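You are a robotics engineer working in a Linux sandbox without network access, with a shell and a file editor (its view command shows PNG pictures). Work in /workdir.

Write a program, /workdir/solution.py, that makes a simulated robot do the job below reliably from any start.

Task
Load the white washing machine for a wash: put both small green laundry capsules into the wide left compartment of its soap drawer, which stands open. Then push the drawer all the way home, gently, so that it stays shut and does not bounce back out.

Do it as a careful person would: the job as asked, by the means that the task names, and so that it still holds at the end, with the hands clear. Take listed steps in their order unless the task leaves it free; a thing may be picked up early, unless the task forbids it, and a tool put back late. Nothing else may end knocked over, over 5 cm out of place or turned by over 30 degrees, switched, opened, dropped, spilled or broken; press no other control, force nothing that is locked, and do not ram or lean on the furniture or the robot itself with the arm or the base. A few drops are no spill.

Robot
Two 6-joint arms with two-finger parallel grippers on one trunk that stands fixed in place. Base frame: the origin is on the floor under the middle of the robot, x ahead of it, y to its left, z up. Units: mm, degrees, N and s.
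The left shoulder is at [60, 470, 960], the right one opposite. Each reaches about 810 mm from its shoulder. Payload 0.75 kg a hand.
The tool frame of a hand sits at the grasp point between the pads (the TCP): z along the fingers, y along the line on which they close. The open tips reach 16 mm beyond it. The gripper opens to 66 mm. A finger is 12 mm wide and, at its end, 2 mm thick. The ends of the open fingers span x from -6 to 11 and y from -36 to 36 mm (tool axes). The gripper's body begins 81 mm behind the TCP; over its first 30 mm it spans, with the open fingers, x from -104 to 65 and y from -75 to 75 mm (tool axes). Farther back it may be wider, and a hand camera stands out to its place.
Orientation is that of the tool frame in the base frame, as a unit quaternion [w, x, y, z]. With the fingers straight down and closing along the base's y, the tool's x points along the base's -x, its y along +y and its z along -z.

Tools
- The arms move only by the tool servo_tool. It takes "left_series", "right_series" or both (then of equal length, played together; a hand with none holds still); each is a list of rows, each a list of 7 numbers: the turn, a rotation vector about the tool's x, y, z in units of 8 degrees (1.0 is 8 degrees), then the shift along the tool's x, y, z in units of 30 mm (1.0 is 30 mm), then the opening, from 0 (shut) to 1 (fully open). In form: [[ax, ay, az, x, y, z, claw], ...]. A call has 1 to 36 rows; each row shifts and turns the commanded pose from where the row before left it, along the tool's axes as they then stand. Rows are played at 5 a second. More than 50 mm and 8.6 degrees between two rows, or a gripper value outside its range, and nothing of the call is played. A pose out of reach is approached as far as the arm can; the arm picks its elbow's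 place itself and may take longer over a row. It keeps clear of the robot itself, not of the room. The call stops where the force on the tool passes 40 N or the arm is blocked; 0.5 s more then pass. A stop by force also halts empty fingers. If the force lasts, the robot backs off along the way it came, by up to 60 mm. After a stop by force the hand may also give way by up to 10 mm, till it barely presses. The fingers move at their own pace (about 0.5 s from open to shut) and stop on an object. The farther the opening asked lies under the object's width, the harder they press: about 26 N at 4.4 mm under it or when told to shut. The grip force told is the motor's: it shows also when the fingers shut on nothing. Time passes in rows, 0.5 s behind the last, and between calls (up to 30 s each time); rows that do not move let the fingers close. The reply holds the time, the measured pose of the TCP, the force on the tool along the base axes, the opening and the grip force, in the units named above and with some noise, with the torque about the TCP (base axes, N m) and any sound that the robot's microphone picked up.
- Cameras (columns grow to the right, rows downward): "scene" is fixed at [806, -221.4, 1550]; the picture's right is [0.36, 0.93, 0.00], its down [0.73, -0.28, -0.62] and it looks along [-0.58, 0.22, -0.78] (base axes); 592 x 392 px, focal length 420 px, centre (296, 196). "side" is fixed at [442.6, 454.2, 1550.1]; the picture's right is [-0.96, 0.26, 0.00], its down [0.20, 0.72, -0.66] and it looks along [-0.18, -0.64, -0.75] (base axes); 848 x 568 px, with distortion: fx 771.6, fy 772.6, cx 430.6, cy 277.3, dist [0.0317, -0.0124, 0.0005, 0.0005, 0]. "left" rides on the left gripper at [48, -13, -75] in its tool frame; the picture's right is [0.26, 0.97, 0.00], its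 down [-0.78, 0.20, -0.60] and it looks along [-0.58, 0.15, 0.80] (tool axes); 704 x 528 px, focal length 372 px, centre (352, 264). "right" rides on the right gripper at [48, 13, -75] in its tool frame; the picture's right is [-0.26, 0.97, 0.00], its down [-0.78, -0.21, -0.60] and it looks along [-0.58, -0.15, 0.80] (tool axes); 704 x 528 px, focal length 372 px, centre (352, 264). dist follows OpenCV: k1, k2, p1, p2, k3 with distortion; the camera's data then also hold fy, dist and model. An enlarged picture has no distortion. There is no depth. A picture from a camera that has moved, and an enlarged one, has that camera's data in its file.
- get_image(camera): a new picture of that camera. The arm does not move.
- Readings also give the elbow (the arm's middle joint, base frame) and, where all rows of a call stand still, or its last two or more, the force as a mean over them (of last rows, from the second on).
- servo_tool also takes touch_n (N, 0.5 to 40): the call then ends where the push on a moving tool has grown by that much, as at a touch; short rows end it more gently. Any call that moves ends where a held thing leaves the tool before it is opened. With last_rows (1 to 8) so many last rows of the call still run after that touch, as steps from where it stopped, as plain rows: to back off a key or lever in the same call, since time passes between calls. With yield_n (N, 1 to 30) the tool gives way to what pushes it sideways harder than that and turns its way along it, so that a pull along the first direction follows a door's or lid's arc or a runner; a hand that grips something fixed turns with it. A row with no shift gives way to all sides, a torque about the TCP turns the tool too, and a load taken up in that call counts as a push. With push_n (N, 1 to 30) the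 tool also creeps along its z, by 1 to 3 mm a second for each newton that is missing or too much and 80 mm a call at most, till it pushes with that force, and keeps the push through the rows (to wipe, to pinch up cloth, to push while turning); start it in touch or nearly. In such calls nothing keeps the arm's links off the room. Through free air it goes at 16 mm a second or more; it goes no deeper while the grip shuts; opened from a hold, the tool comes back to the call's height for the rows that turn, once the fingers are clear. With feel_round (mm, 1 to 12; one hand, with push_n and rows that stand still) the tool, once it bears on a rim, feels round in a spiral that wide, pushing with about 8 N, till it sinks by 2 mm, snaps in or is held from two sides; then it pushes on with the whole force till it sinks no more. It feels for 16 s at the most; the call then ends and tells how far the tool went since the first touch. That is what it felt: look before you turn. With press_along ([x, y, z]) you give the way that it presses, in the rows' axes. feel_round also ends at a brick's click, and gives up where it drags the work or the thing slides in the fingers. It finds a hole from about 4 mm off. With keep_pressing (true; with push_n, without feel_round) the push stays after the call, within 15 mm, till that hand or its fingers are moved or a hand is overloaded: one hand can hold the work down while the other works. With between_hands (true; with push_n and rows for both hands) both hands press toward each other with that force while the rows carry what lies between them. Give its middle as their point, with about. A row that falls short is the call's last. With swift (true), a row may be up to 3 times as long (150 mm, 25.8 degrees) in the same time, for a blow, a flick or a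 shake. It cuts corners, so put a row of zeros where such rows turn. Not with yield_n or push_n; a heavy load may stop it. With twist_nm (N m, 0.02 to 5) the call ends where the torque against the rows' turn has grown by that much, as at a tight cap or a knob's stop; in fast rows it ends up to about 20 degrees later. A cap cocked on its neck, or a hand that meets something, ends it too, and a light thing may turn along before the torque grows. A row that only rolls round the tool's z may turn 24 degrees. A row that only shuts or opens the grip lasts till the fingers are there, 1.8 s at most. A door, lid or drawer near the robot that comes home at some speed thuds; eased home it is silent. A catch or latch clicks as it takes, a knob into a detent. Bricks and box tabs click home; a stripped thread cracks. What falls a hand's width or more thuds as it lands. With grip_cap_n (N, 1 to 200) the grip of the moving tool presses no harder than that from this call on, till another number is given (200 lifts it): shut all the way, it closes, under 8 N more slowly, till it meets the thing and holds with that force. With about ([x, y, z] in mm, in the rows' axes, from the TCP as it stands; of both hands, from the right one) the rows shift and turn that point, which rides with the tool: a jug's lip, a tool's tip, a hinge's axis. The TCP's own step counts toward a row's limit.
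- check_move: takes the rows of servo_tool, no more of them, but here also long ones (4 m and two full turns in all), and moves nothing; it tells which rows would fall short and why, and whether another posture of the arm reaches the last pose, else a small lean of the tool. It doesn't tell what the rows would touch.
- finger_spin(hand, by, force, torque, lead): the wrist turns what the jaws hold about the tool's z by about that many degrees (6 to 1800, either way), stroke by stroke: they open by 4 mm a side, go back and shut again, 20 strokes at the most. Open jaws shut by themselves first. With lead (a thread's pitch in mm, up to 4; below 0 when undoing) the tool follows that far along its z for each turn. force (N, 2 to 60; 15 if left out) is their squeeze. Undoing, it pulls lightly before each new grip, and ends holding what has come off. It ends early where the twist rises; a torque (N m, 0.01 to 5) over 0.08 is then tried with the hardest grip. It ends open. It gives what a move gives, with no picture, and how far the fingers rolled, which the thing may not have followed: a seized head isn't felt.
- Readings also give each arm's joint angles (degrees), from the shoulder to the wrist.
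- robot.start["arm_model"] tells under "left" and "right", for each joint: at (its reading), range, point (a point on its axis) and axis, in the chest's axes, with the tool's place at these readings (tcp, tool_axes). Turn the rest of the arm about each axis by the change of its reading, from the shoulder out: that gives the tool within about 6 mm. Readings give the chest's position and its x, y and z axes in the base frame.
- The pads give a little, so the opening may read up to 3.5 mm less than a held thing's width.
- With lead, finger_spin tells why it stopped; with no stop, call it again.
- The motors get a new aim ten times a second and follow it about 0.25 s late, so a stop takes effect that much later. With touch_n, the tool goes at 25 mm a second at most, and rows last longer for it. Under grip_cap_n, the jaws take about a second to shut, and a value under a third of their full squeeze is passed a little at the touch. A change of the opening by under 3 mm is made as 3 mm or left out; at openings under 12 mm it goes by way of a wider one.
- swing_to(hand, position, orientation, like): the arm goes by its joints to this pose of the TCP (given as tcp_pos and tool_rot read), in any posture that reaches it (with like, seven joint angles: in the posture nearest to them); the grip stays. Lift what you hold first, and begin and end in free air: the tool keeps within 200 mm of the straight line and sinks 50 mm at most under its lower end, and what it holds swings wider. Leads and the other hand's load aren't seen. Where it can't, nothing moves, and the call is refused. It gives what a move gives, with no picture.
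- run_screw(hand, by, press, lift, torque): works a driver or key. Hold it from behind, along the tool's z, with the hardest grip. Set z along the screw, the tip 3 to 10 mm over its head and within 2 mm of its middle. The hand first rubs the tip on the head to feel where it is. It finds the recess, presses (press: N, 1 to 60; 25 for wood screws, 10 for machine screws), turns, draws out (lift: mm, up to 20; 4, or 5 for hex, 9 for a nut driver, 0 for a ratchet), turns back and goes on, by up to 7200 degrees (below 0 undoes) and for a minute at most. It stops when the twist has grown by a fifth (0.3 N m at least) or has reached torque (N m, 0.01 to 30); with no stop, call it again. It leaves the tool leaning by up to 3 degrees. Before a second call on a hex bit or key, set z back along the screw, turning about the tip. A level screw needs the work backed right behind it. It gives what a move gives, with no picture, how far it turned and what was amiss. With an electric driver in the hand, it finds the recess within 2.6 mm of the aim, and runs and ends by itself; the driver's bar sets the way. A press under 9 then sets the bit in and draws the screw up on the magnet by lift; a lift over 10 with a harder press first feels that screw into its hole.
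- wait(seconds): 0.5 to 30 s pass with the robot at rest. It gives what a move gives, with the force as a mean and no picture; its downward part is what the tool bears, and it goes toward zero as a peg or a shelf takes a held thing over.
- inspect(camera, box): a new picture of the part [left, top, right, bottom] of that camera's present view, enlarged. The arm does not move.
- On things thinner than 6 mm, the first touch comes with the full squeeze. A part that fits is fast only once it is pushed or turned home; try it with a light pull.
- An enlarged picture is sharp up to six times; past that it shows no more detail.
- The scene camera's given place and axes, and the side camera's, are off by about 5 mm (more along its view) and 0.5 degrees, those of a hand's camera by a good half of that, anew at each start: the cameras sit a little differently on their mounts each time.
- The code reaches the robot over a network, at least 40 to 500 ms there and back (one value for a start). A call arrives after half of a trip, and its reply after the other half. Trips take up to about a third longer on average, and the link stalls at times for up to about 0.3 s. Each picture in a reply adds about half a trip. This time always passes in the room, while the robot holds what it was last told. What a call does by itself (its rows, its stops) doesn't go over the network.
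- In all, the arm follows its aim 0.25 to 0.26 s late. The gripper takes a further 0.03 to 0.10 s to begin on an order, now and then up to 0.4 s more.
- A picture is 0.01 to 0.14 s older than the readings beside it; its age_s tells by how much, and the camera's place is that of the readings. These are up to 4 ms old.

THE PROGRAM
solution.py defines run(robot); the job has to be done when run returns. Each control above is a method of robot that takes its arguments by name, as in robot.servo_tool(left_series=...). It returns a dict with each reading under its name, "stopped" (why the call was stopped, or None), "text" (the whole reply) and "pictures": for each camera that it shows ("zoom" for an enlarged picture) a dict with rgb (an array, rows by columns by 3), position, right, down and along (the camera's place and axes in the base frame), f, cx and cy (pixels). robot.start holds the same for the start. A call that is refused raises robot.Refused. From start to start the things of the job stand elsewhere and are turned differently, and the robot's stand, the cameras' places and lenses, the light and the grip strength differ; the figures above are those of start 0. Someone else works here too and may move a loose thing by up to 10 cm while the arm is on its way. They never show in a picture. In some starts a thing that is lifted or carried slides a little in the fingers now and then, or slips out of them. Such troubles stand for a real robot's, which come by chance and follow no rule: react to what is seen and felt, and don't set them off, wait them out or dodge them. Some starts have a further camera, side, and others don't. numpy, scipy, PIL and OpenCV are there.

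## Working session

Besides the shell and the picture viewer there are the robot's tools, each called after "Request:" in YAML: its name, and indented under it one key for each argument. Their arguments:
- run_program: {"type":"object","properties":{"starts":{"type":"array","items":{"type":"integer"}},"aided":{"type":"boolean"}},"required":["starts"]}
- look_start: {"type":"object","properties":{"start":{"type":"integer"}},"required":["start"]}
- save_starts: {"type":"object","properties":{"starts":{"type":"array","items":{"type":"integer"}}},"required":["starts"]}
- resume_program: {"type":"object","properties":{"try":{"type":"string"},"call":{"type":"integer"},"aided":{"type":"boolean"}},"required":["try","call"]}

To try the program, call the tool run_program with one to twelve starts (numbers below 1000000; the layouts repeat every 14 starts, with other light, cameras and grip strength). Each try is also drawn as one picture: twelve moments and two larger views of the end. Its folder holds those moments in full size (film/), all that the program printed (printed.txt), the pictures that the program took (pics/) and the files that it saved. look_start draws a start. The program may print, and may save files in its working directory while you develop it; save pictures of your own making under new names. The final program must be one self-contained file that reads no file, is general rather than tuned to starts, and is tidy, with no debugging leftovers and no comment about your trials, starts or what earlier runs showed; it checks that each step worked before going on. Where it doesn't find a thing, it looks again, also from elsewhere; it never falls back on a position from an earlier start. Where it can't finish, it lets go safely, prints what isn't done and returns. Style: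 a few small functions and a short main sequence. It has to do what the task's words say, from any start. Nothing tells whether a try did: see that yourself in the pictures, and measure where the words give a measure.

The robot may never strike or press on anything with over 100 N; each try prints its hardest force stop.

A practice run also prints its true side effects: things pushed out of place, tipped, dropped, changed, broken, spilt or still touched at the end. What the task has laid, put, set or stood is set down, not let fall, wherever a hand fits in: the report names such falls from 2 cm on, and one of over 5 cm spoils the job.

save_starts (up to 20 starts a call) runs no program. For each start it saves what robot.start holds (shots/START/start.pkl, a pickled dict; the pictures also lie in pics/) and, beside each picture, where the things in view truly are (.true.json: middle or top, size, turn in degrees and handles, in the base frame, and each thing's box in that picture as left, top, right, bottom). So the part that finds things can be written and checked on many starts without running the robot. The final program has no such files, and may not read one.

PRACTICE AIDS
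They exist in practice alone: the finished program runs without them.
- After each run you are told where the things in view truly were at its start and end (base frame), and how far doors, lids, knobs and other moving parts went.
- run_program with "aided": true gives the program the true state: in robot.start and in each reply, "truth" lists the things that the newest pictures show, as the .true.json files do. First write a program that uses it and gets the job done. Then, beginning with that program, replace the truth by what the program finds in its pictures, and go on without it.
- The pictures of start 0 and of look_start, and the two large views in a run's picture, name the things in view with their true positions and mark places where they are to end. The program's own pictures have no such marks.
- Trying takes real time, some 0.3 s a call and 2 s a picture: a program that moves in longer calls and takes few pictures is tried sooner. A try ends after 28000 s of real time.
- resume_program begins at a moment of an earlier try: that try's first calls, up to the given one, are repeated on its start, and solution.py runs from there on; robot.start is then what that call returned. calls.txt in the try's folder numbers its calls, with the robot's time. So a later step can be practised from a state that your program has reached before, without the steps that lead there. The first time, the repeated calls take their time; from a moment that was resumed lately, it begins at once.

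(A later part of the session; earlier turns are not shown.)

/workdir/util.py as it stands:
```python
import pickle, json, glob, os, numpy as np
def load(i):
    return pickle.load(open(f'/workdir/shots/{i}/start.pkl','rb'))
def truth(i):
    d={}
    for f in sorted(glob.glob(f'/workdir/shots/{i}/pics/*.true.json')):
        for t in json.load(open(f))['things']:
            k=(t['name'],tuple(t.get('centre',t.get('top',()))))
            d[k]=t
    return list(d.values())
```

View /workdir/v/side.png

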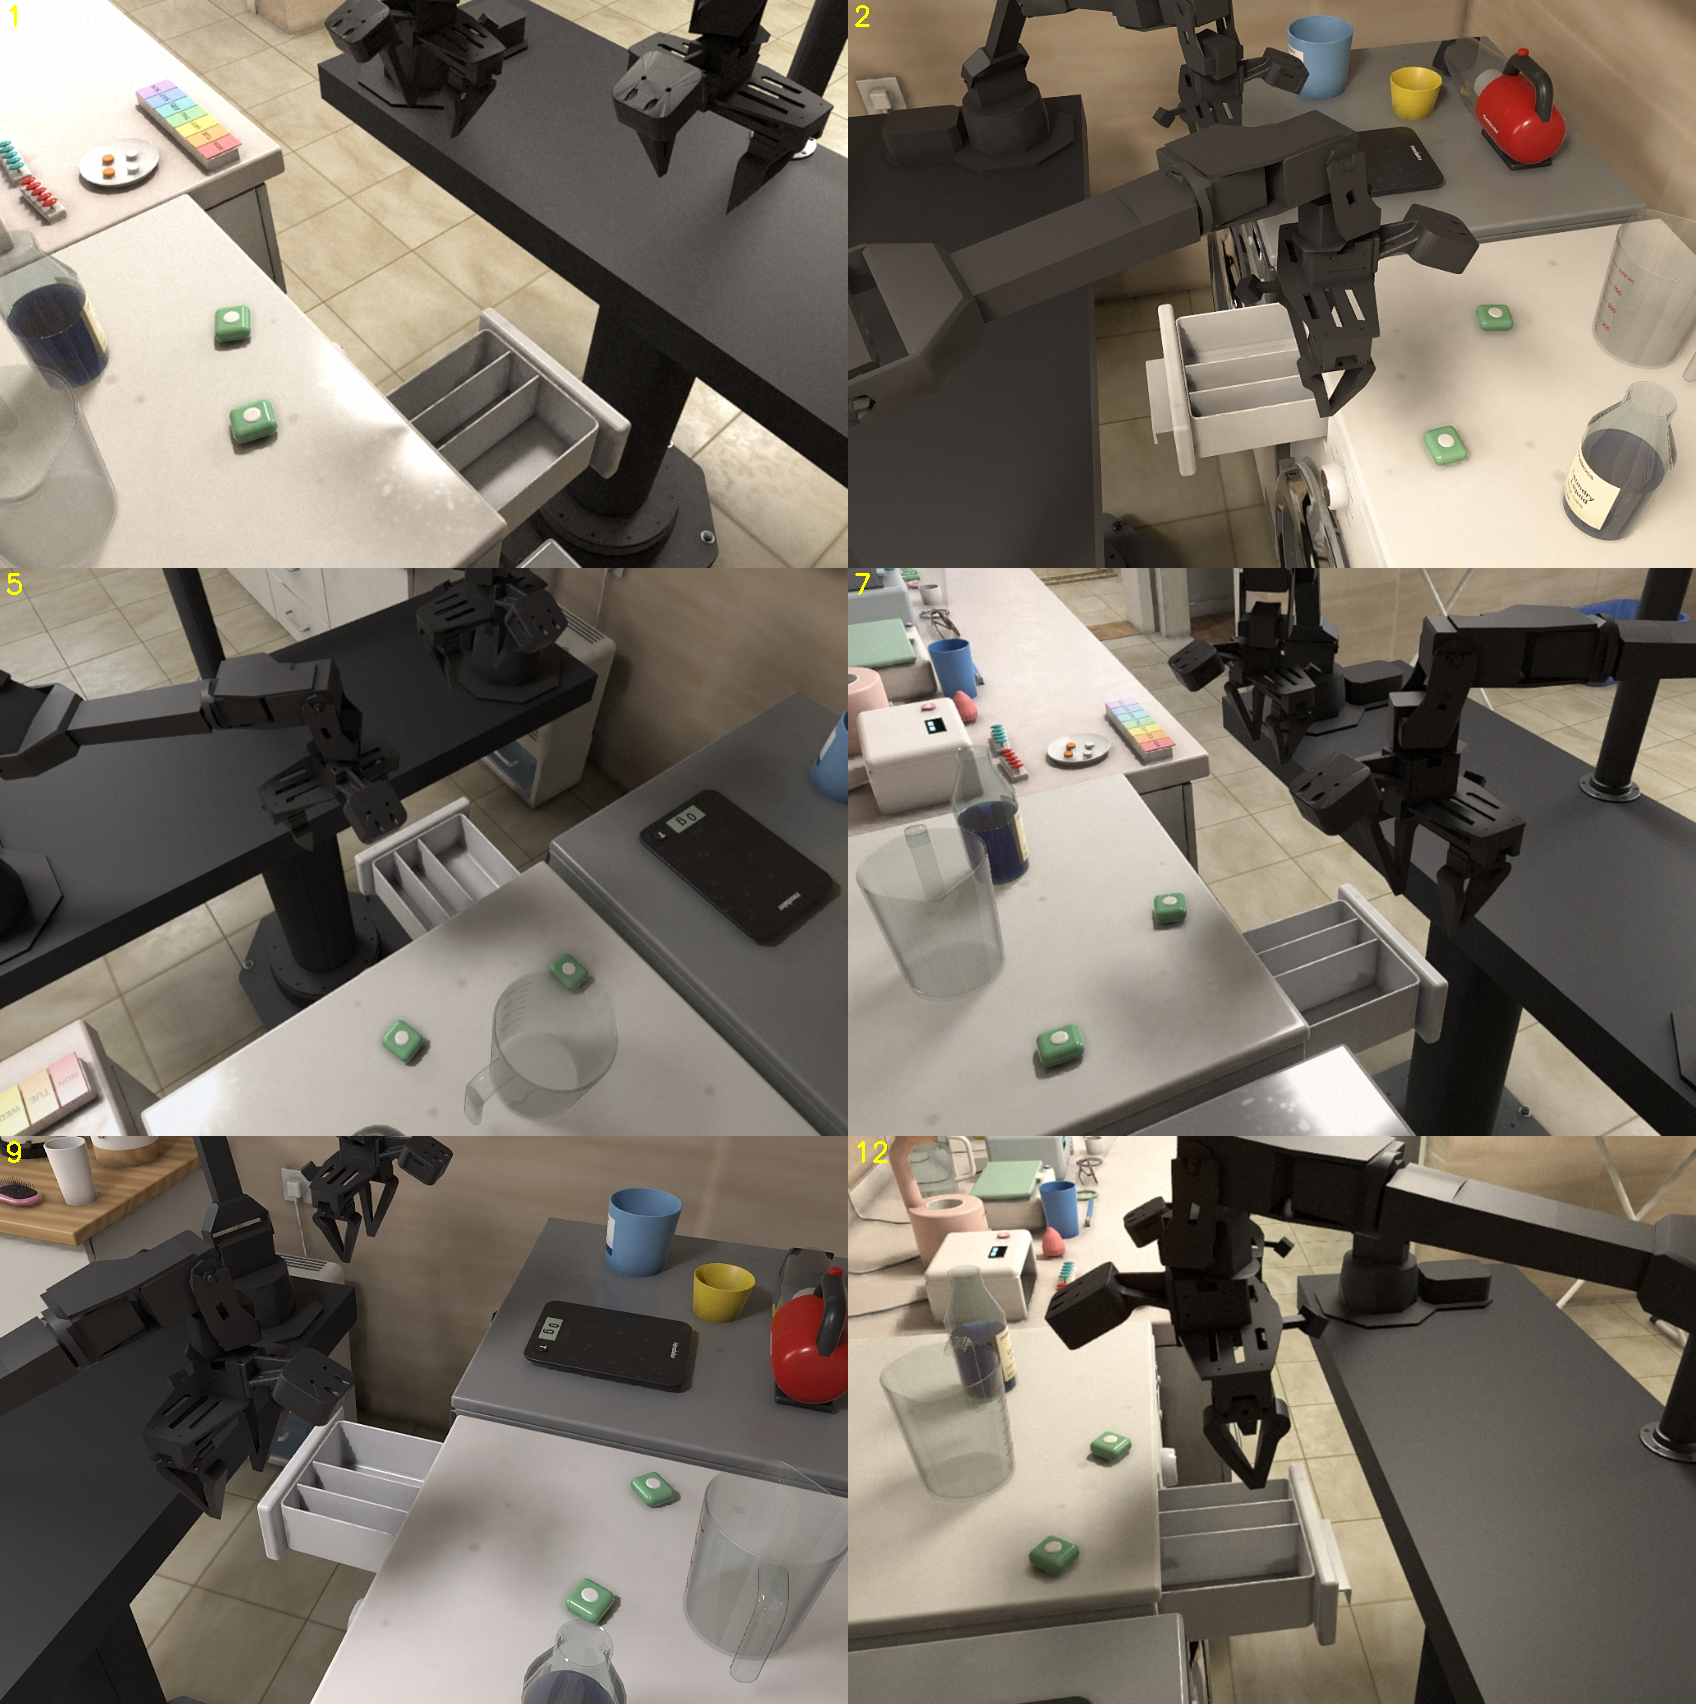

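```bash
cd /workdir; cat >> util.py <<'E'
import cv2
def proj(p,P):
    P=np.atleast_2d(np.asarray(P,float))-np.asarray(p['position'])
    z=P@np.asarray(p['along']); x=P@np.asarray(p['right'])/z; y=P@np.asarray(p['down'])/z
    if 'dist' in p:
        k1,k2,p1,p2,k3=p['dist']; r=x*x+y*y; g=1+k1*r+k2*r*r+k3*r**3
        x,y=x*g+2*p1*x*y+p2*(r+2*x*x), y*g+p1*(r+2*y*y)+2*p2*x*y
    return np.c_[p['cx']+p['f']*x,p['cy']+p.get('fy',p['f'])*y]
def offset(i):
    for t in truth(i):
        if t['name']=='washing machine soap drawer':
            return np.array([t['handles'][0][0]-242,t['handles'][0][1]-10,0.])
E
cat > solution.py <<'E'
import pickle, numpy as np
def proj(p,P):
    P=np.atleast_2d(np.asarray(P,float))-np.asarray(p['position'])
    z=P@np.asarray(p['along']); x=P@np.asarray(p['right'])/z; y=P@np.asarray(p['down'])/z
    return np.c_[p['cx']+p['f']*x,p['cy']+p.get('fy',p['f'])*y]
def zoom(robot,cam,c,r):
    p=robot.start['pictures'][cam]
    uv=proj(p,c)[0]; d=np.linalg.norm(np.array(c)-p['position']); h=p['f']*r/d
    H,W=p['rgb'].shape[:2]
    box=[max(0,uv[0]-h),max(0,uv[1]-h*.75),min(W,uv[0]+h),min(H,uv[1]+h*.75)]
    if box[2]-box[0]<20 or box[3]-box[1]<20: return None
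    rep=robot.inspect(camera=cam,box=[int(b) for b in box])
    z=rep['pictures']['zoom']; print(cam,box,z['rgb'].shape,z['f'],z['cx'],z['cy'],rep['time_s'])
    return z
def run(robot):
    T={t['name']:t for t in robot.start['truth']}
    print(list(T))
    h=np.array(T['washing machine soap drawer']['handles'][0])
    out={}
    for cam in ('scene','side'):
        out[cam,'drawer']=zoom(robot,cam,h+[105,0,30],190)
        for hand in ('left','right'):
            out[cam,hand]=zoom(robot,cam,np.array(robot.start[hand+'_tcp_pos'])+[30,0,80],190)
    pickle.dump((robot.start,out),open('zooms.pkl','wb'))
E
```

```text
(no output)
```

Request:
run_program:
  starts: [2,7,12]
  aided: true

```text
start 2: the program crashed; ended at 0 s after 1 calls; force stops 0; side effects: none; picture: runs/002_start2/film.png
truly, at the start (base frame, mm): laundry capsule middle [675.0, -134.0, 859.0], turned -11.0 degrees; washing machine soap drawer inside top [370.0, -51.0, 741.0], turned -90.0 degrees; laundry capsule middle [546.0, -303.0, 859.0], turned -86.0 degrees; washing machine soap drawer middle [347.0, -94.0, 770.0], slid to 180.0 (shut 0.0, open 200.0); powder scale tare button middle [524.0, 175.0, 869.0], slid to -0.0 (shut 0.0, open 2.0); tumble dryer start button middle [424.0, 95.0, 760.0], slid to -0.0 (shut 0.0, open 2.0); washing machine program dial middle [436.0, -275.0, 776.0], turned to 0.0 degrees (shut 0.0, open 315.0); tumble dryer power button middle [424.0, 200.0, 760.0], slid to -0.0 (shut 0.0, open 2.0); open detergent bottle middle [670.0, -400.0, 935.0], turned -90.0 degrees; washing machine power button middle [444.0, -430.0, 760.0], slid to -0.0 (shut 0.0, open 2.0); monday lid middle [371.0, -629.0, 857.0], turned to -0.0 degrees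 (shut 0.0, open 100.0); washing machine start button middle [444.0, -535.0, 760.0], slid to -0.0 (shut 0.0, open 2.0); powder scale middle [610.0, 230.0, 859.0], turned -90.0 degrees; tuesday lid middle [371.0, -660.0, 857.0], turned to -0.0 degrees (shut 0.0, open 100.0); wednesday lid middle [371.0, -691.0, 857.0], turned to -0.0 degrees (shut 0.0, open 100.0); calcium tablet middle [476.0, -680.0, 842.0], turned -90.0 degrees
truly, at the end (base frame, mm): laundry capsule middle [675.0, -134.0, 859.0], turned -11.0 degrees; washing machine soap drawer inside top [370.0, -51.0, 741.0], turned -90.0 degrees; laundry capsule middle [546.0, -303.0, 859.0], turned -86.0 degrees; washing machine soap drawer middle [347.0, -94.0, 770.0], slid to 180.0 (shut 0.0, open 200.0); powder scale tare button middle [524.0, 175.0, 869.0], slid to -0.0 (shut 0.0, open 2.0); tumble dryer start button middle [424.0, 95.0, 760.0], slid to -0.0 (shut 0.0, open 2.0); washing machine program dial middle [436.0, -275.0, 776.0], turned to 0.0 degrees (shut 0.0, open 315.0); tumble dryer power button middle [424.0, 200.0, 760.0], slid to -0.0 (shut 0.0, open 2.0); open detergent bottle middle [670.0, -400.0, 935.0], turned -90.0 degrees; washing machine power button middle [444.0, -430.0, 760.0], slid to -0.0 (shut 0.0, open 2.0); monday lid middle [371.0, -629.0, 857.0], turned to -0.0 degrees (shut 0.0, open 100.0); washing machine start button middle [444.0, -535.0, 760.0], slid to -0.0 (shut 0.0, open 2.0); powder scale middle [610.0, 230.0, 859.0], turned -90.0 degrees; tuesday lid middle [371.0, -660.0, 857.0], turned to -0.0 degrees (shut 0.0, open 100.0); wednesday lid middle [371.0, -691.0, 857.0], turned to -0.0 degrees (shut 0.0, open 100.0); calcium tablet middle [476.0, -680.0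, 842.0], turned -90.0 degrees
truly, parts that move: washing machine soap drawer slides from 0 (shut) to 200 (open) mm: 180 at the start, 180 to 180 on the way, 180 at the end; powder scale tare button slides from 0 (shut) to 2 (open) mm: -0 at the start, -0 to -0 on the way, -0 at the end; tumble dryer start button slides from 0 (shut) to 2 (open) mm: -0 at the start, -0 to -0 on the way, -0 at the end; washing machine program dial turns from 0 (shut) to 315 (open) degrees: 0 at the start, 0 to 0 on the way, 0 at the end; tumble dryer power button slides from 0 (shut) to 2 (open) mm: -0 at the start, -0 to -0 on the way, -0 at the end; washing machine power button slides from 0 (shut) to 2 (open) mm: -0 at the start, -0 to -0 on the way, -0 at the end; monday lid turns from 0 (shut) to 100 (open) degrees: -0 at the start, -0 to -0 on the way, -0 at the end; washing machine start button slides from 0 (shut) to 2 (open) mm: -0 at the start, -0 to -0 on the way, -0 at the end
['laundry capsule', 'washing machine soap drawer inside', 'washing machine soap drawer', 'powder scale tare button', 'tumble dryer start button', 'washing machine program dial', 'tumble dryer power button', 'open detergent bottle', 'washing machine power button', 'monday lid', 'washing machine start button', 'powder scale', 'tuesday lid', 'wednesday lid', 'calcium tablet']
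Traceback (most recent call last):
  File "solution.py", line 21, in run
    out[cam,'drawer']=zoom(robot,cam,h+[105,0,30],190)
                      ~~~~^^^^^^^^^^^^^^^^^^^^^^^^^^^^
  File "solution.py", line 13, in zoom
    z=rep['pictures']['zoom']; print(cam,box,z['rgb'].shape,z['f'],z['cx'],z['cy'],rep['time_s'])
                                                                                   ~~~^^^^^^^^^^
KeyError: 'time_s'

start 7: the program crashed; ended at 0 s after 1 calls; force stops 0; side effects: none; picture: runs/002_start7/film.png
truly, at the start (base frame, mm): laundry capsule middle [679.0, 133.0, 859.0], turned -3.0 degrees; laundry capsule middle [509.0, -15.0, 859.0], turned -107.0 degrees; washing machine soap drawer middle [347.0, 105.0, 770.0], slid to 180.0 (shut 0.0, open 200.0); powder scale tare button middle [524.0, 375.0, 869.0], slid to -0.0 (shut 0.0, open 2.0); washing machine program dial middle [436.0, -75.0, 776.0], turned to 0.0 degrees (shut 0.0, open 315.0); tumble dryer start button middle [424.0, 295.0, 760.0], slid to -0.0 (shut 0.0, open 2.0); powder scale middle [610.0, 430.0, 859.0], turned -90.0 degrees; tumble dryer power button middle [424.0, 400.0, 760.0], slid to -0.0 (shut 0.0, open 2.0); washing machine power button middle [444.0, -230.0, 760.0], slid to -0.0 (shut 0.0, open 2.0); open detergent bottle middle [670.0, -200.0, 935.0], turned -90.0 degrees; tumble dryer program dial middle [416.0, 555.0, 776.0], turned to 0.0 degrees (shut 0.0, open 315.0); washing machine start button middle [444.0, -335.0, 760.0], slid to -0.0 (shut 0.0, open 2.0); monday lid middle [371.0, -429.0, 857.0], turned to -0.0 degrees (shut 0.0, open 100.0); measuring jug middle [750.0, -50.0, 922.0], turned -90.0 degrees; tuesday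 lid middle [371.0, -460.0, 857.0], turned to -0.0 degrees (shut 0.0, open 100.0)
truly, at the end (base frame, mm): laundry capsule middle [679.0, 133.0, 859.0], turned -3.0 degrees; laundry capsule middle [509.0, -15.0, 859.0], turned -107.0 degrees; washing machine soap drawer middle [347.0, 105.0, 770.0], slid to 180.0 (shut 0.0, open 200.0); powder scale tare button middle [524.0, 375.0, 869.0], slid to -0.0 (shut 0.0, open 2.0); washing machine program dial middle [436.0, -75.0, 776.0], turned to 0.0 degrees (shut 0.0, open 315.0); tumble dryer start button middle [424.0, 295.0, 760.0], slid to -0.0 (shut 0.0, open 2.0); powder scale middle [610.0, 430.0, 859.0], turned -90.0 degrees; tumble dryer power button middle [424.0, 400.0, 760.0], slid to -0.0 (shut 0.0, open 2.0); washing machine power button middle [444.0, -230.0, 760.0], slid to -0.0 (shut 0.0, open 2.0); open detergent bottle middle [670.0, -200.0, 935.0], turned -90.0 degrees; tumble dryer program dial middle [416.0, 555.0, 776.0], turned to 0.0 degrees (shut 0.0, open 315.0); washing machine start button middle [444.0, -335.0, 760.0], slid to -0.0 (shut 0.0, open 2.0); monday lid middle [371.0, -429.0, 857.0], turned to -0.0 degrees (shut 0.0, open 100.0); measuring jug middle [750.0, -50.0, 922.0], turned -90.0 degrees; tuesday lid middle [371.0, -460.0, 857.0], turned to -0.0 degrees (shut 0.0, open 100.0)
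truly, parts that move: washing machine soap drawer slides from 0 (shut) to 200 (open) mm: 180 at the start, 180 to 180 on the way, 180 at the end; powder scale tare button slides from 0 (shut) to 2 (open) mm: -0 at the start, -0 to -0 on the way, -0 at the end; washing machine program dial turns from 0 (shut) to 315 (open) degrees: 0 at the start, 0 to 0 on the way, 0 at the end; tumble dryer start button slides from 0 (shut) to 2 (open) mm: -0 at the start, -0 to -0 on the way, -0 at the end; tumble dryer power button slides from 0 (shut) to 2 (open) mm: -0 at the start, -0 to -0 on the way, -0 at the end; washing machine power button slides from 0 (shut) to 2 (open) mm: -0 at the start, -0 to -0 on the way, -0 at the end; tumble dryer program dial turns from 0 (shut) to 315 (open) degrees: 0 at the start, 0 to 0 on the way, 0 at the end; washing machine start button slides from 0 (shut) to 2 (open) mm: -0 at the start, -0 to -0 on the way, -0 at the end
['laundry capsule', 'washing machine soap drawer', 'powder scale tare button', 'washing machine program dial', 'tumble dryer start button', 'powder scale', 'tumble dryer power button', 'washing machine power button', 'open detergent bottle', 'tumble dryer program dial', 'washing machine start button', 'monday lid', 'measuring jug', 'tuesday lid']
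Traceback (most recent call last):
  File "solution.py", line 21, in run
    out[cam,'drawer']=zoom(robot,cam,h+[105,0,30],190)
                      ~~~~^^^^^^^^^^^^^^^^^^^^^^^^^^^^
  File "solution.py", line 13, in zoom
    z=rep['pictures']['zoom']; print(cam,box,z['rgb'].shape,z['f'],z['cx'],z['cy'],rep['time_s'])
                                                                                   ~~~^^^^^^^^^^
KeyError: 'time_s'

start 12: the program crashed; ended at 0 s after 1 calls; force stops 0; side effects: none; picture: runs/002_start12/film.png
truly, at the start (base frame, mm): laundry capsule middle [552.0, 115.0, 859.0], turned 143.0 degrees; washing machine soap drawer inside top [370.0, 99.0, 741.0], turned -90.0 degrees; laundry capsule middle [501.0, -68.0, 859.0], turned 142.0 degrees; washing machine soap drawer middle [347.0, 56.0, 770.0], slid to 180.0 (shut 0.0, open 200.0); washing machine program dial middle [436.0, -125.0, 776.0], turned to 0.0 degrees (shut 0.0, open 315.0); powder scale tare button middle [524.0, 325.0, 869.0], slid to -0.0 (shut 0.0, open 2.0); tumble dryer start button middle [424.0, 245.0, 760.0], slid to -0.0 (shut 0.0, open 2.0); measuring jug middle [662.0, -60.0, 922.0], turned -90.0 degrees; tumble dryer power button middle [424.0, 350.0, 760.0], slid to -0.0 (shut 0.0, open 2.0); washing machine power button middle [444.0, -280.0, 760.0], slid to -0.0 (shut 0.0, open 2.0); powder scale middle [610.0, 380.0, 859.0], turned -90.0 degrees; open detergent bottle middle [670.0, -250.0, 935.0], turned -90.0 degrees; tumble dryer program dial middle [416.0, 505.0, 776.0], turned to 0.0 degrees (shut 0.0, open 315.0); washing machine start button middle [444.0, -385.0, 760.0], slid to -0.0 (shut 0.0, open 2.0)
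truly, at the end (base frame, mm): laundry capsule middle [552.0, 115.0, 859.0], turned 143.0 degrees; washing machine soap drawer inside top [370.0, 99.0, 741.0], turned -90.0 degrees; laundry capsule middle [501.0, -68.0, 859.0], turned 142.0 degrees; washing machine soap drawer middle [347.0, 56.0, 770.0], slid to 180.0 (shut 0.0, open 200.0); washing machine program dial middle [436.0, -125.0, 776.0], turned to 0.0 degrees (shut 0.0, open 315.0); powder scale tare button middle [524.0, 325.0, 869.0], slid to -0.0 (shut 0.0, open 2.0); tumble dryer start button middle [424.0, 245.0, 760.0], slid to -0.0 (shut 0.0, open 2.0); measuring jug middle [662.0, -60.0, 922.0], turned -90.0 degrees; tumble dryer power button middle [424.0, 350.0, 760.0], slid to -0.0 (shut 0.0, open 2.0); washing machine power button middle [444.0, -280.0, 760.0], slid to -0.0 (shut 0.0, open 2.0); powder scale middle [610.0, 380.0, 859.0], turned -90.0 degrees; open detergent bottle middle [670.0, -250.0, 935.0], turned -90.0 degrees; tumble dryer program dial middle [416.0, 505.0, 776.0], turned to 0.0 degrees (shut 0.0, open 315.0); washing machine start button middle [444.0, -385.0, 760.0], slid to -0.0 (shut 0.0, open 2.0)
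truly, parts that move: washing machine soap drawer slides from 0 (shut) to 200 (open) mm: 180 at the start, 180 to 180 on the way, 180 at the end; washing machine program dial turns from 0 (shut) to 315 (open) degrees: 0 at the start, 0 to 0 on the way, 0 at the end; powder scale tare button slides from 0 (shut) to 2 (open) mm: -0 at the start, -0 to -0 on the way, -0 at the end; tumble dryer start button slides from 0 (shut) to 2 (open) mm: -0 at the start, -0 to -0 on the way, -0 at the end; tumble dryer power button slides from 0 (shut) to 2 (open) mm: -0 at the start, -0 to -0 on the way, -0 at the end; washing machine power button slides from 0 (shut) to 2 (open) mm: -0 at the start, -0 to -0 on the way, -0 at the end; tumble dryer program dial turns from 0 (shut) to 315 (open) degrees: 0 at the start, 0 to 0 on the way, 0 at the end; washing machine start button slides from 0 (shut) to 2 (open) mm: -0 at the start, -0 to -0 on the way, -0 at the end
['laundry capsule', 'washing machine soap drawer inside', 'washing machine soap drawer', 'washing machine program dial', 'powder scale tare button', 'tumble dryer start button', 'measuring jug', 'tumble dryer power button', 'washing machine power button', 'powder scale', 'open detergent bottle', 'tumble dryer program dial', 'washing machine start button']
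Traceback (most recent call last):
  File "solution.py", line 21, in run
    out[cam,'drawer']=zoom(robot,cam,h+[105,0,30],190)
                      ~~~~^^^^^^^^^^^^^^^^^^^^^^^^^^^^
  File "solution.py", line 13, in zoom
    z=rep['pictures']['zoom']; print(cam,box,z['rgb'].shape,z['f'],z['cx'],z['cy'],rep['time_s'])
                                                                                   ~~~^^^^^^^^^^
KeyError: 'time_s'
```

Request:
run_program:
  starts: [2,12]
  aided: true

```text
start 2: the program ran to its end; ended at 1 s after 6 calls; force stops 0; side effects: none; picture: runs/003_start2/film.png
truly, at the start (base frame, mm): laundry capsule middle [675.0, -134.0, 859.0], turned -11.0 degrees; washing machine soap drawer inside top [370.0, -51.0, 741.0], turned -90.0 degrees; laundry capsule middle [546.0, -303.0, 859.0], turned -86.0 degrees; washing machine soap drawer middle [347.0, -94.0, 770.0], slid to 180.0 (shut 0.0, open 200.0); powder scale tare button middle [524.0, 175.0, 869.0], slid to -0.0 (shut 0.0, open 2.0); tumble dryer start button middle [424.0, 95.0, 760.0], slid to -0.0 (shut 0.0, open 2.0); washing machine program dial middle [436.0, -275.0, 776.0], turned to 0.0 degrees (shut 0.0, open 315.0); tumble dryer power button middle [424.0, 200.0, 760.0], slid to -0.0 (shut 0.0, open 2.0); open detergent bottle middle [670.0, -400.0, 935.0], turned -90.0 degrees; washing machine power button middle [444.0, -430.0, 760.0], slid to -0.0 (shut 0.0, open 2.0); monday lid middle [371.0, -629.0, 857.0], turned to -0.0 degrees (shut 0.0, open 100.0); washing machine start button middle [444.0, -535.0, 760.0], slid to -0.0 (shut 0.0, open 2.0); powder scale middle [610.0, 230.0, 859.0], turned -90.0 degrees; tuesday lid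 middle [371.0, -660.0, 857.0], turned to -0.0 degrees (shut 0.0, open 100.0); wednesday lid middle [371.0, -691.0, 857.0], turned to -0.0 degrees (shut 0.0, open 100.0); calcium tablet middle [476.0, -680.0, 842.0], turned -90.0 degrees
truly, at the end (base frame, mm): laundry capsule middle [675.0, -134.0, 859.0], turned -11.0 degrees; washing machine soap drawer inside top [370.0, -51.0, 741.0], turned -90.0 degrees; laundry capsule middle [546.0, -303.0, 859.0], turned -86.0 degrees; washing machine soap drawer middle [347.0, -94.0, 770.0], slid to 180.0 (shut 0.0, open 200.0); powder scale tare button middle [524.0, 175.0, 869.0], slid to -0.0 (shut 0.0, open 2.0); tumble dryer start button middle [424.0, 95.0, 760.0], slid to -0.0 (shut 0.0, open 2.0); washing machine program dial middle [436.0, -275.0, 776.0], turned to 0.0 degrees (shut 0.0, open 315.0); tumble dryer power button middle [424.0, 200.0, 760.0], slid to -0.0 (shut 0.0, open 2.0); open detergent bottle middle [670.0, -400.0, 935.0], turned -90.0 degrees; washing machine power button middle [444.0, -430.0, 760.0], slid to -0.0 (shut 0.0, open 2.0); monday lid middle [371.0, -629.0, 857.0], turned to -0.0 degrees (shut 0.0, open 100.0); washing machine start button middle [444.0, -535.0, 760.0], slid to -0.0 (shut 0.0, open 2.0); powder scale middle [610.0, 230.0, 859.0], turned -90.0 degrees; tuesday lid middle [371.0, -660.0, 857.0], turned to -0.0 degrees (shut 0.0, open 100.0); wednesday lid middle [371.0, -691.0, 857.0], turned to -0.0 degrees (shut 0.0, open 100.0); calcium tablet middle [476.0, -680.0, 842.0], turned -90.0 degrees
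truly, parts that move: washing machine soap drawer slides from 0 (shut) to 200 (open) mm: 180 at the start, 180 to 180 on the way, 180 at the end; powder scale tare button slides from 0 (shut) to 2 (open) mm: -0 at the start, -0 to -0 on the way, -0 at the end; tumble dryer start button slides from 0 (shut) to 2 (open) mm: -0 at the start, -0 to -0 on the way, -0 at the end; washing machine program dial turns from 0 (shut) to 315 (open) degrees: 0 at the start, 0 to 0 on the way, 0 at the end; tumble dryer power button slides from 0 (shut) to 2 (open) mm: -0 at the start, -0 to -0 on the way, -0 at the end; washing machine power button slides from 0 (shut) to 2 (open) mm: -0 at the start, -0 to -0 on the way, -0 at the end; monday lid turns from 0 (shut) to 100 (open) degrees: -0 at the start, -0 to -0 on the way, -0 at the end; washing machine start button slides from 0 (shut) to 2 (open) mm: -0 at the start, -0 to -0 on the way, -0 at the end
['laundry capsule', 'washing machine soap drawer inside', 'washing machine soap drawer', 'powder scale tare button', 'tumble dryer start button', 'washing machine program dial', 'tumble dryer power button', 'open detergent bottle', 'washing machine power button', 'monday lid', 'washing machine start button', 'powder scale', 'tuesday lid', 'wednesday lid', 'calcium tablet']
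scene [np.float64(218.89708694651725), np.float64(208.92723866617067), np.float64(428.96743837112933), np.float64(366.48000223462975)] (392, 592, 3) 1273.3 229.0 -29.8 ['stopped', 'text', '2.48 times; it has an f, cx and cy of its own', 'truth', 'pictures']
scene [np.float64(199.11321350073476), np.float64(95.81832454758785), np.float64(519.5825321815663), np.float64(336.17031355821155)] (392, 592, 3) 834.8 193.5 164.3 ['stopped', 'text', '1.63 times; it has an f, cx and cy of its own', 'truth', 'pictures']
scene [np.float64(93.38414317586742), 0, np.float64(325.6696998252701), np.float64(136.24219152298497)] (392, 592, 3) 1309.6 518.0 500.1 ['stopped', 'text', '2.55 times; it has an f, cx and cy of its own', 'truth', 'pictures']
side [np.float64(236.17649808976225), np.float64(265.4900861874281), np.float64(527.8803459878803), np.float64(484.26797211101666)] (572, 848, 3) 2021.5 552.2 32.2 ['stopped', 'text', '2.62 times; it has an f, cx and cy of its own', 'truth', 'pictures']
side [np.float64(223.42097588367568), 0, np.float64(548.6165526376112), np.float64(229.0962911606729)] (572, 848, 3) 1936.3 536.7 692.5 ['stopped', 'text', '2.51 times; it has an f, cx and cy of its own', 'truth', 'pictures']
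side [np.float64(256.5945300687466), np.float64(105.56290058851945), np.float64(759.8047063670658), np.float64(482.97053281225885)] (572, 848, 3) 1174.6 308.1 261.4 ['stopped', 'text', '1.52 times; it has an f, cx and cy of its own', 'truth', 'pictures']

start 12: the program ran to its end; ended at 2 s after 6 calls; force stops 0; side effects: none; picture: runs/003_start12/film.png
truly, at the start (base frame, mm): laundry capsule middle [552.0, 115.0, 859.0], turned 143.0 degrees; washing machine soap drawer inside top [370.0, 99.0, 741.0], turned -90.0 degrees; laundry capsule middle [501.0, -68.0, 859.0], turned 142.0 degrees; washing machine soap drawer middle [347.0, 56.0, 770.0], slid to 180.0 (shut 0.0, open 200.0); washing machine program dial middle [436.0, -125.0, 776.0], turned to 0.0 degrees (shut 0.0, open 315.0); powder scale tare button middle [524.0, 325.0, 869.0], slid to -0.0 (shut 0.0, open 2.0); tumble dryer start button middle [424.0, 245.0, 760.0], slid to -0.0 (shut 0.0, open 2.0); measuring jug middle [662.0, -60.0, 922.0], turned -90.0 degrees; tumble dryer power button middle [424.0, 350.0, 760.0], slid to -0.0 (shut 0.0, open 2.0); washing machine power button middle [444.0, -280.0, 760.0], slid to -0.0 (shut 0.0, open 2.0); powder scale middle [610.0, 380.0, 859.0], turned -90.0 degrees; open detergent bottle middle [670.0, -250.0, 935.0], turned -90.0 degrees; tumble dryer program dial middle [416.0, 505.0, 776.0], turned to 0.0 degrees (shut 0.0, open 315.0); washing machine start button middle [444.0, -385.0, 760.0], slid to -0.0 (shut 0.0, open 2.0)
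truly, at the end (base frame, mm): laundry capsule middle [552.0, 115.0, 859.0], turned 143.0 degrees; washing machine soap drawer inside top [370.0, 99.0, 741.0], turned -90.0 degrees; laundry capsule middle [501.0, -68.0, 859.0], turned 142.0 degrees; washing machine soap drawer middle [347.0, 56.0, 770.0], slid to 180.0 (shut 0.0, open 200.0); washing machine program dial middle [436.0, -125.0, 776.0], turned to 0.0 degrees (shut 0.0, open 315.0); powder scale tare button middle [524.0, 325.0, 869.0], slid to -0.0 (shut 0.0, open 2.0); tumble dryer start button middle [424.0, 245.0, 760.0], slid to -0.0 (shut 0.0, open 2.0); measuring jug middle [662.0, -60.0, 922.0], turned -90.0 degrees; tumble dryer power button middle [424.0, 350.0, 760.0], slid to -0.0 (shut 0.0, open 2.0); washing machine power button middle [444.0, -280.0, 760.0], slid to -0.0 (shut 0.0, open 2.0); powder scale middle [610.0, 380.0, 859.0], turned -90.0 degrees; open detergent bottle middle [670.0, -250.0, 935.0], turned -90.0 degrees; tumble dryer program dial middle [416.0, 505.0, 776.0], turned to 0.0 degrees (shut 0.0, open 315.0); washing machine start button middle [444.0, -385.0, 760.0], slid to -0.0 (shut 0.0, open 2.0)
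truly, parts that move: washing machine soap drawer slides from 0 (shut) to 200 (open) mm: 180 at the start, 180 to 180 on the way, 180 at the end; washing machine program dial turns from 0 (shut) to 315 (open) degrees: 0 at the start, 0 to 0 on the way, 0 at the end; powder scale tare button slides from 0 (shut) to 2 (open) mm: -0 at the start, -0 to -0 on the way, -0 at the end; tumble dryer start button slides from 0 (shut) to 2 (open) mm: -0 at the start, -0 to -0 on the way, -0 at the end; tumble dryer power button slides from 0 (shut) to 2 (open) mm: -0 at the start, -0 to -0 on the way, -0 at the end; washing machine power button slides from 0 (shut) to 2 (open) mm: -0 at the start, -0 to -0 on the way, -0 at the end; tumble dryer program dial turns from 0 (shut) to 315 (open) degrees: 0 at the start, 0 to 0 on the way, 0 at the end; washing machine start button slides from 0 (shut) to 2 (open) mm: -0 at the start, -0 to -0 on the way, -0 at the end
['laundry capsule', 'washing machine soap drawer inside', 'washing machine soap drawer', 'washing machine program dial', 'powder scale tare button', 'tumble dryer start button', 'measuring jug', 'tumble dryer power button', 'washing machine power button', 'powder scale', 'open detergent bottle', 'tumble dryer program dial', 'washing machine start button']
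scene [np.float64(184.85426463309446), np.float64(178.05105551737057), np.float64(414.3819044535858), np.float64(350.19678538273905)] (392, 592, 3) 1180.5 289.2 41.0 ['stopped', 'text', '2.28 times; it has an f, cx and cy of its own', 'truth', 'pictures']
scene [np.float64(284.7922051791902), 0, np.float64(532.9823306219113), np.float64(86.07369902566467)] (392, 592, 3) 1236.5 28.6 467.9 ['stopped', 'text', '2.39 times; it has an f, cx and cy of its own', 'truth', 'pictures']
scene [np.float64(79.3508917436474), np.float64(14.605895858274636), np.float64(436.56316353603677), np.float64(282.51509970256666)] (392, 592, 3) 757.7 352.3 266.2 ['stopped', 'text', '1.46 times; it has an f, cx and cy of its own', 'truth', 'pictures']
side [np.float64(242.047924451393), np.float64(298.310521574092), np.float64(564.5003467108486), np.float64(540.1498382686837)] (572, 848, 3) 1832.8 489.3 -49.0 ['stopped', 'text', '2.38 times; it has an f, cx and cy of its own', 'truth', 'pictures']
side [np.float64(61.86299690024953), 0, np.float64(637.8304104846933), np.float64(425.93351238956564)] (572, 848, 3) 1042.3 533.0 372.7 ['stopped', 'text', '1.35 times; it has an f, cx and cy of its own', 'truth', 'pictures']
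side [np.float64(184.55349558993584), 0, np.float64(528.0427208241097), np.float64(245.0945872125489)] (572, 848, 3) 1810.0 598.2 647.3 ['stopped', 'text', '2.35 times; it has an f, cx and cy of its own', 'truth', 'pictures']
```

```bash
cd /workdir; ls runs/003_start2 runs/003_start2/pics; python3 -c "
import pickle,cv2,numpy as np
a=pickle.load(open('runs/003_start2/zooms.pkl','rb'))[1]
b=pickle.load(open('runs/003_start12/zooms.pkl','rb'))[1]
def g(im): return (255*(im[:,:,::-1]/255.)**0.55).astype(np.uint8)
cv2.imwrite('v/z.png',np.vstack([np.hstack([a['side','drawer']['rgb'][:,:,::-1],b['side','drawer']['rgb'][:,:,::-1]]),np.hstack([g(a['side','right']['rgb']),g(b['side','left']['rgb'])])]))
"
```

```text
runs/003_start2:
calls.txt
film
film.png
pics
printed.txt
solution.py
zooms.pkl

runs/003_start2/pics:
000_left.json
000_left.png
000_right.json
000_right.png
000_scene.json
000_scene.png
000_side.json
000_side.png
001_zoom.json
001_zoom.png
002_zoom.json
002_zoom.png
003_zoom.json
003_zoom.png
004_zoom.json
004_zoom.png
005_zoom.json
005_zoom.png
006_zoom.json
006_zoom.png
```

View /workdir/v/z.png

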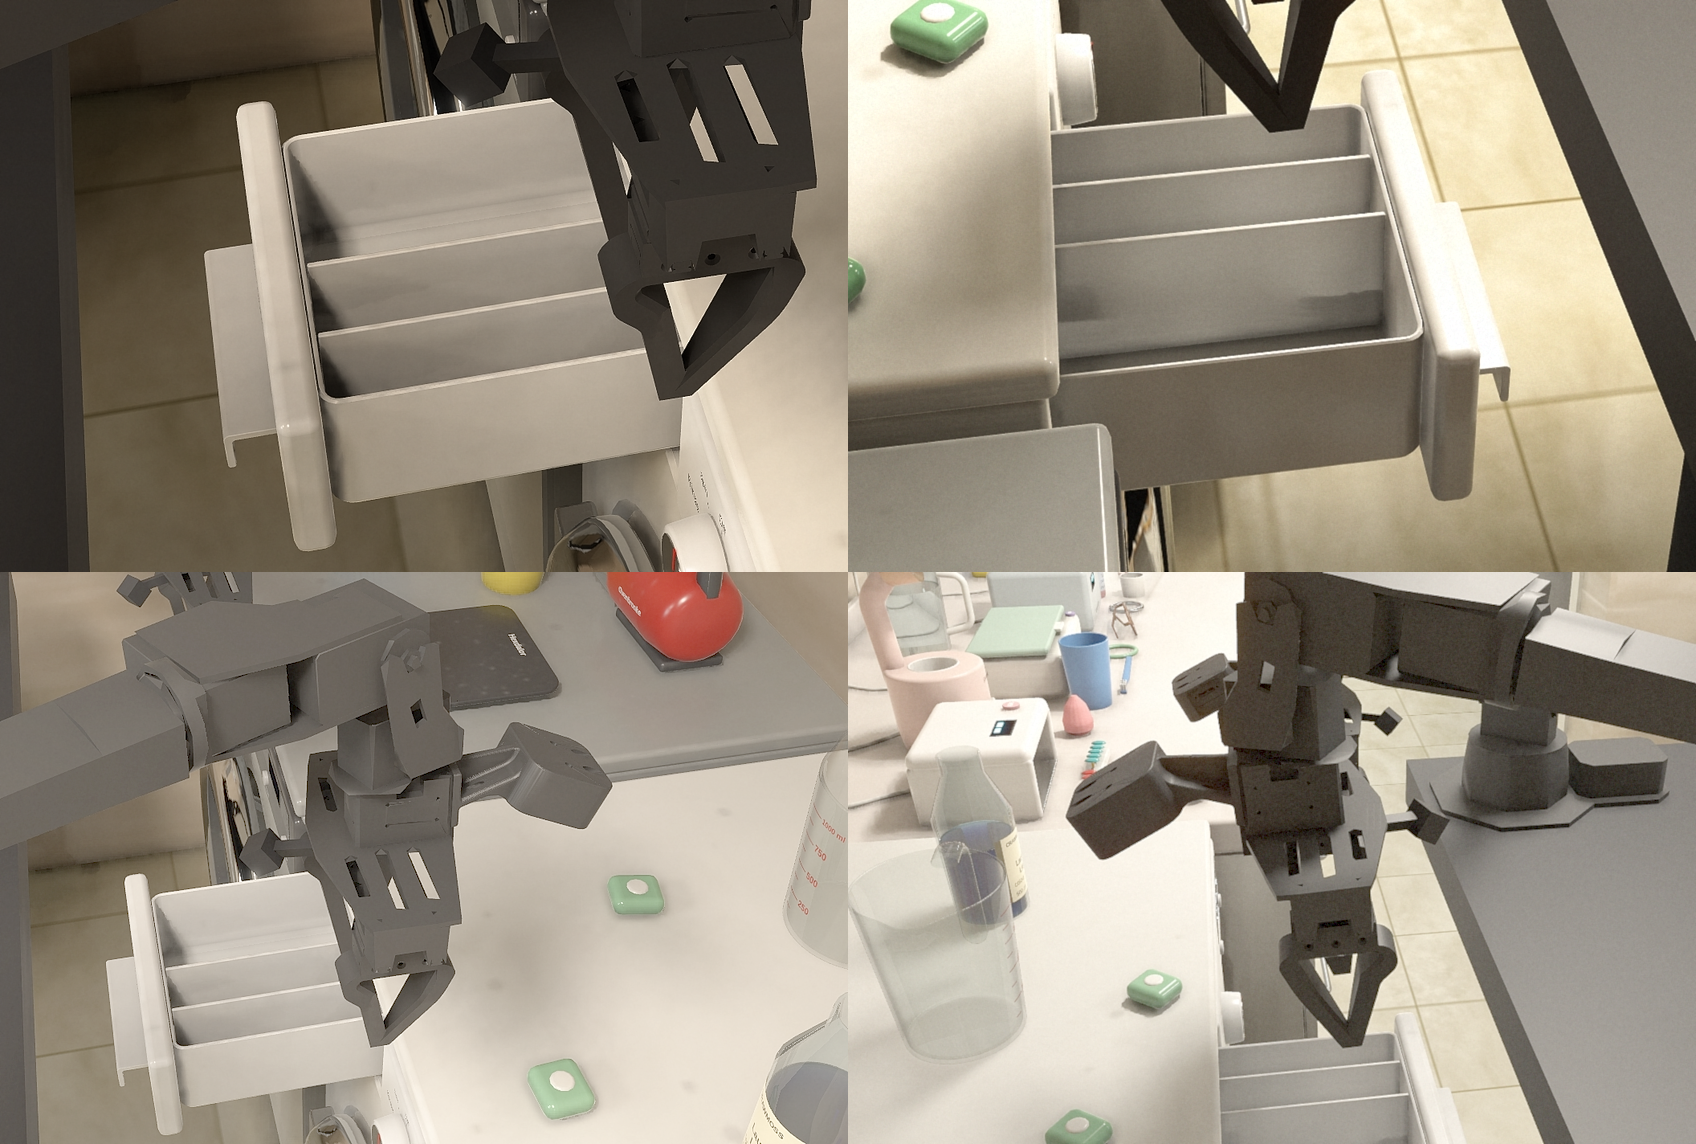

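```bash
cd /workdir; cat >> util.py <<'E'
def ray(p,uv):
    x=(uv[0]-p['cx'])/p['f']; y=(uv[1]-p['cy'])/p.get('fy',p['f'])
    d=np.asarray(p['along'])+x*np.asarray(p['right'])+y*np.asarray(p['down'])
    return d/np.linalg.norm(d)
def tri(rays):
    A=np.zeros((3,3));b=np.zeros(3)
    for o,d in rays:
        M=np.eye(3)-np.outer(d,d);A+=M;b+=M@o
    P=np.linalg.solve(A,b)
    return P,[round(float(np.linalg.norm(np.cross(P-o,d))),1) for o,d in rays]
from scipy.spatial.transform import Rotation as Rot
def qR(q): return Rot.from_quat([q[1],q[2],q[3],q[0]]).as_matrix()
E
python3 -c "
from util import *
np.set_printoptions(precision=1,suppress=True)
a=pickle.load(open('runs/003_start2/zooms.pkl','rb'))[1]['side','drawer']
b=pickle.load(open('runs/003_start12/zooms.pkl','rb'))[1]['side','drawer']
pts={'div1':((307,263),(537,213)),'div2':((319,335),(523,156)),'panelL':((255,104),(610,347)),'panelR':((297,425),(532,73)),'lipL':((205,253),(660,368)),'lipR':((224,438),(610,204)),
'cornerL':((287,146),(570,333)),'cornerR':((329,398),(510,108))}
for k,(u,v) in pts.items():
    print(k,*tri([(a['position']-offset(2),ray(a,u)),(b['position']-offset(12),ray(b,v))]))
def plane(p,o,uv,ax,val):
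    d=ray(p,uv);c=p['position']-o;return c+d*(val-c[ax])/d[ax]
print('panel bottom R',plane(a,offset(2),(315,550),1,-95))
print('panel bottom L',plane(b,offset(12),(605,498),1,110))
print('top corner',plane(b,offset(12),(205,365),2,850), plane(b,offset(12),(200,50),2,850))
for z in (870,880,890,900): print('plate',z,plane(b,offset(12)*0,(700,50),2,z),plane(a,offset(2)*0,(60,300),2,z))
"
cat > carve.py <<'E'
from util import *
# silhouette carving of the gripper in the tool frame
xs=np.arange(-130,91,2.);ys=np.arange(-100,101,2.);zs=np.arange(-240,31,2.)
G=np.stack(np.meshgrid(xs,ys,zs,indexing='ij'),-1).reshape(-1,3)
bad=np.zeros(len(G));seen=np.zeros(len(G))
for i in range(20):
    s=load(i)
    for h in ('left','right'):
        P=G@qR(s[h+'_tool_rot']).T+s[h+'_tcp_pos']
        for c in ('scene','side'):
            p=s['pictures'][c]; g=p['rgb'].max(2); H,W=g.shape
            uv=np.round(proj(p,P)).astype(int)
            ok=(uv[:,0]>=0)&(uv[:,0]<W)&(uv[:,1]>=0)&(uv[:,1]<H)
            seen+=ok; bad[ok]+=g[uv[ok,1],uv[ok,0]]>95
f=(bad/np.maximum(seen,1)).reshape(len(xs),len(ys),len(zs))
import matplotlib; matplotlib.use('Agg'); import matplotlib.pyplot as plt
fig,ax=plt.subplots(1,2,figsize=(13,7))
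ax[0].imshow(f.min(1).T,extent=[xs[0],xs[-1],zs[-1],zs[0]],vmax=.3); ax[1].imshow(f.min(0).T,extent=[ys[0],ys[-1],zs[-1],zs[0]],vmax=.3)
for a in ax: a.grid(alpha=.4)
plt.tight_layout();plt.savefig('v/carve.png',dpi=80)
E
python3 carve.py
```

```text
div1 [291.    4.9 817. ] [0.2, 0.2]
div2 [291.  -39.5 816.4] [0.8, 0.8]
panelL [276.9 107.9 827.5] [0.1, 0.1]
panelR [276.3 -95.6 825.4] [0.3, 0.3]
lipL [241.9  66.8 767.6] [0.1, 0.1]
lipR [241.8 -51.6 768. ] [0.6, 0.6]
cornerL [290.   85.9 816.4] [0.2, 0.2]
cornerR [291.4 -77.6 817.7] [0.7, 0.7]
panel bottom R [277.1 -95.  730.3]
panel bottom L [276.3 110.  732.9]
top corner [449.7 114.4 850. ] [ 447.2 -108.5  850. ]
plate 870 [201.2   7.1 870. ] [ 183.4 -143.7  870. ]
plate 880 [205.3  20.3 880. ] [ 184.8 -152.8  880. ]
plate 890 [209.3  33.6 890. ] [ 186.2 -161.9  890. ]
plate 900 [213.3  46.9 900. ] [ 187.7 -171.   900. ]Traceback (most recent call last):
  File "/workdir/carve.py", line 16, in <module>
    import matplotlib; matplotlib.use('Agg'); import matplotlib.pyplot as plt
    ^^^^^^^^^^^^^^^^^
ModuleNotFoundError: No module named 'matplotlib'
```

```bash
cd /workdir; python3 - <<'E'
s=open('carve.py').read()
s=s[:s.index('import matplotlib')]+'''
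def panel(m,a,b):
    im=cv2.applyColorMap((np.clip(m.T/.3,0,1)*255).astype(np.uint8),cv2.COLORMAP_VIRIDIS)
    im=cv2.resize(im,None,fx=5,fy=5,interpolation=cv2.INTER_NEAREST)
    for v in range(-240,101,20):
        if a[0]<=v<=a[-1]:
            u=int((v-a[0])*2.5+2); cv2.line(im,(u,0),(u,2000),(150,150,150),1); cv2.putText(im,str(v),(u,12),0,.4,(0,0,255),1)
        if b[0]<=v<=b[-1]:
            u=int((v-b[0])*2.5+2); cv2.line(im,(0,u),(2000,u),(150,150,150),1); cv2.putText(im,str(v),(0,u),0,.4,(0,0,255),1)
    return im
cv2.imwrite('v/carve.png',np.hstack([panel(f.min(1),xs,zs),panel(f.min(0),ys,zs)]))
'''
open('carve.py','w').write(s)
E
python3 carve.py; python3 -c "
import importlib
for m in ('skimage','sklearn','numba','torch','mujoco'):
    try: importlib.import_module(m); print(m,'ok')
    except Exception as e: print(m,'no')"
```

```text
skimage no
sklearn no
numba no
torch no
mujoco ok
```

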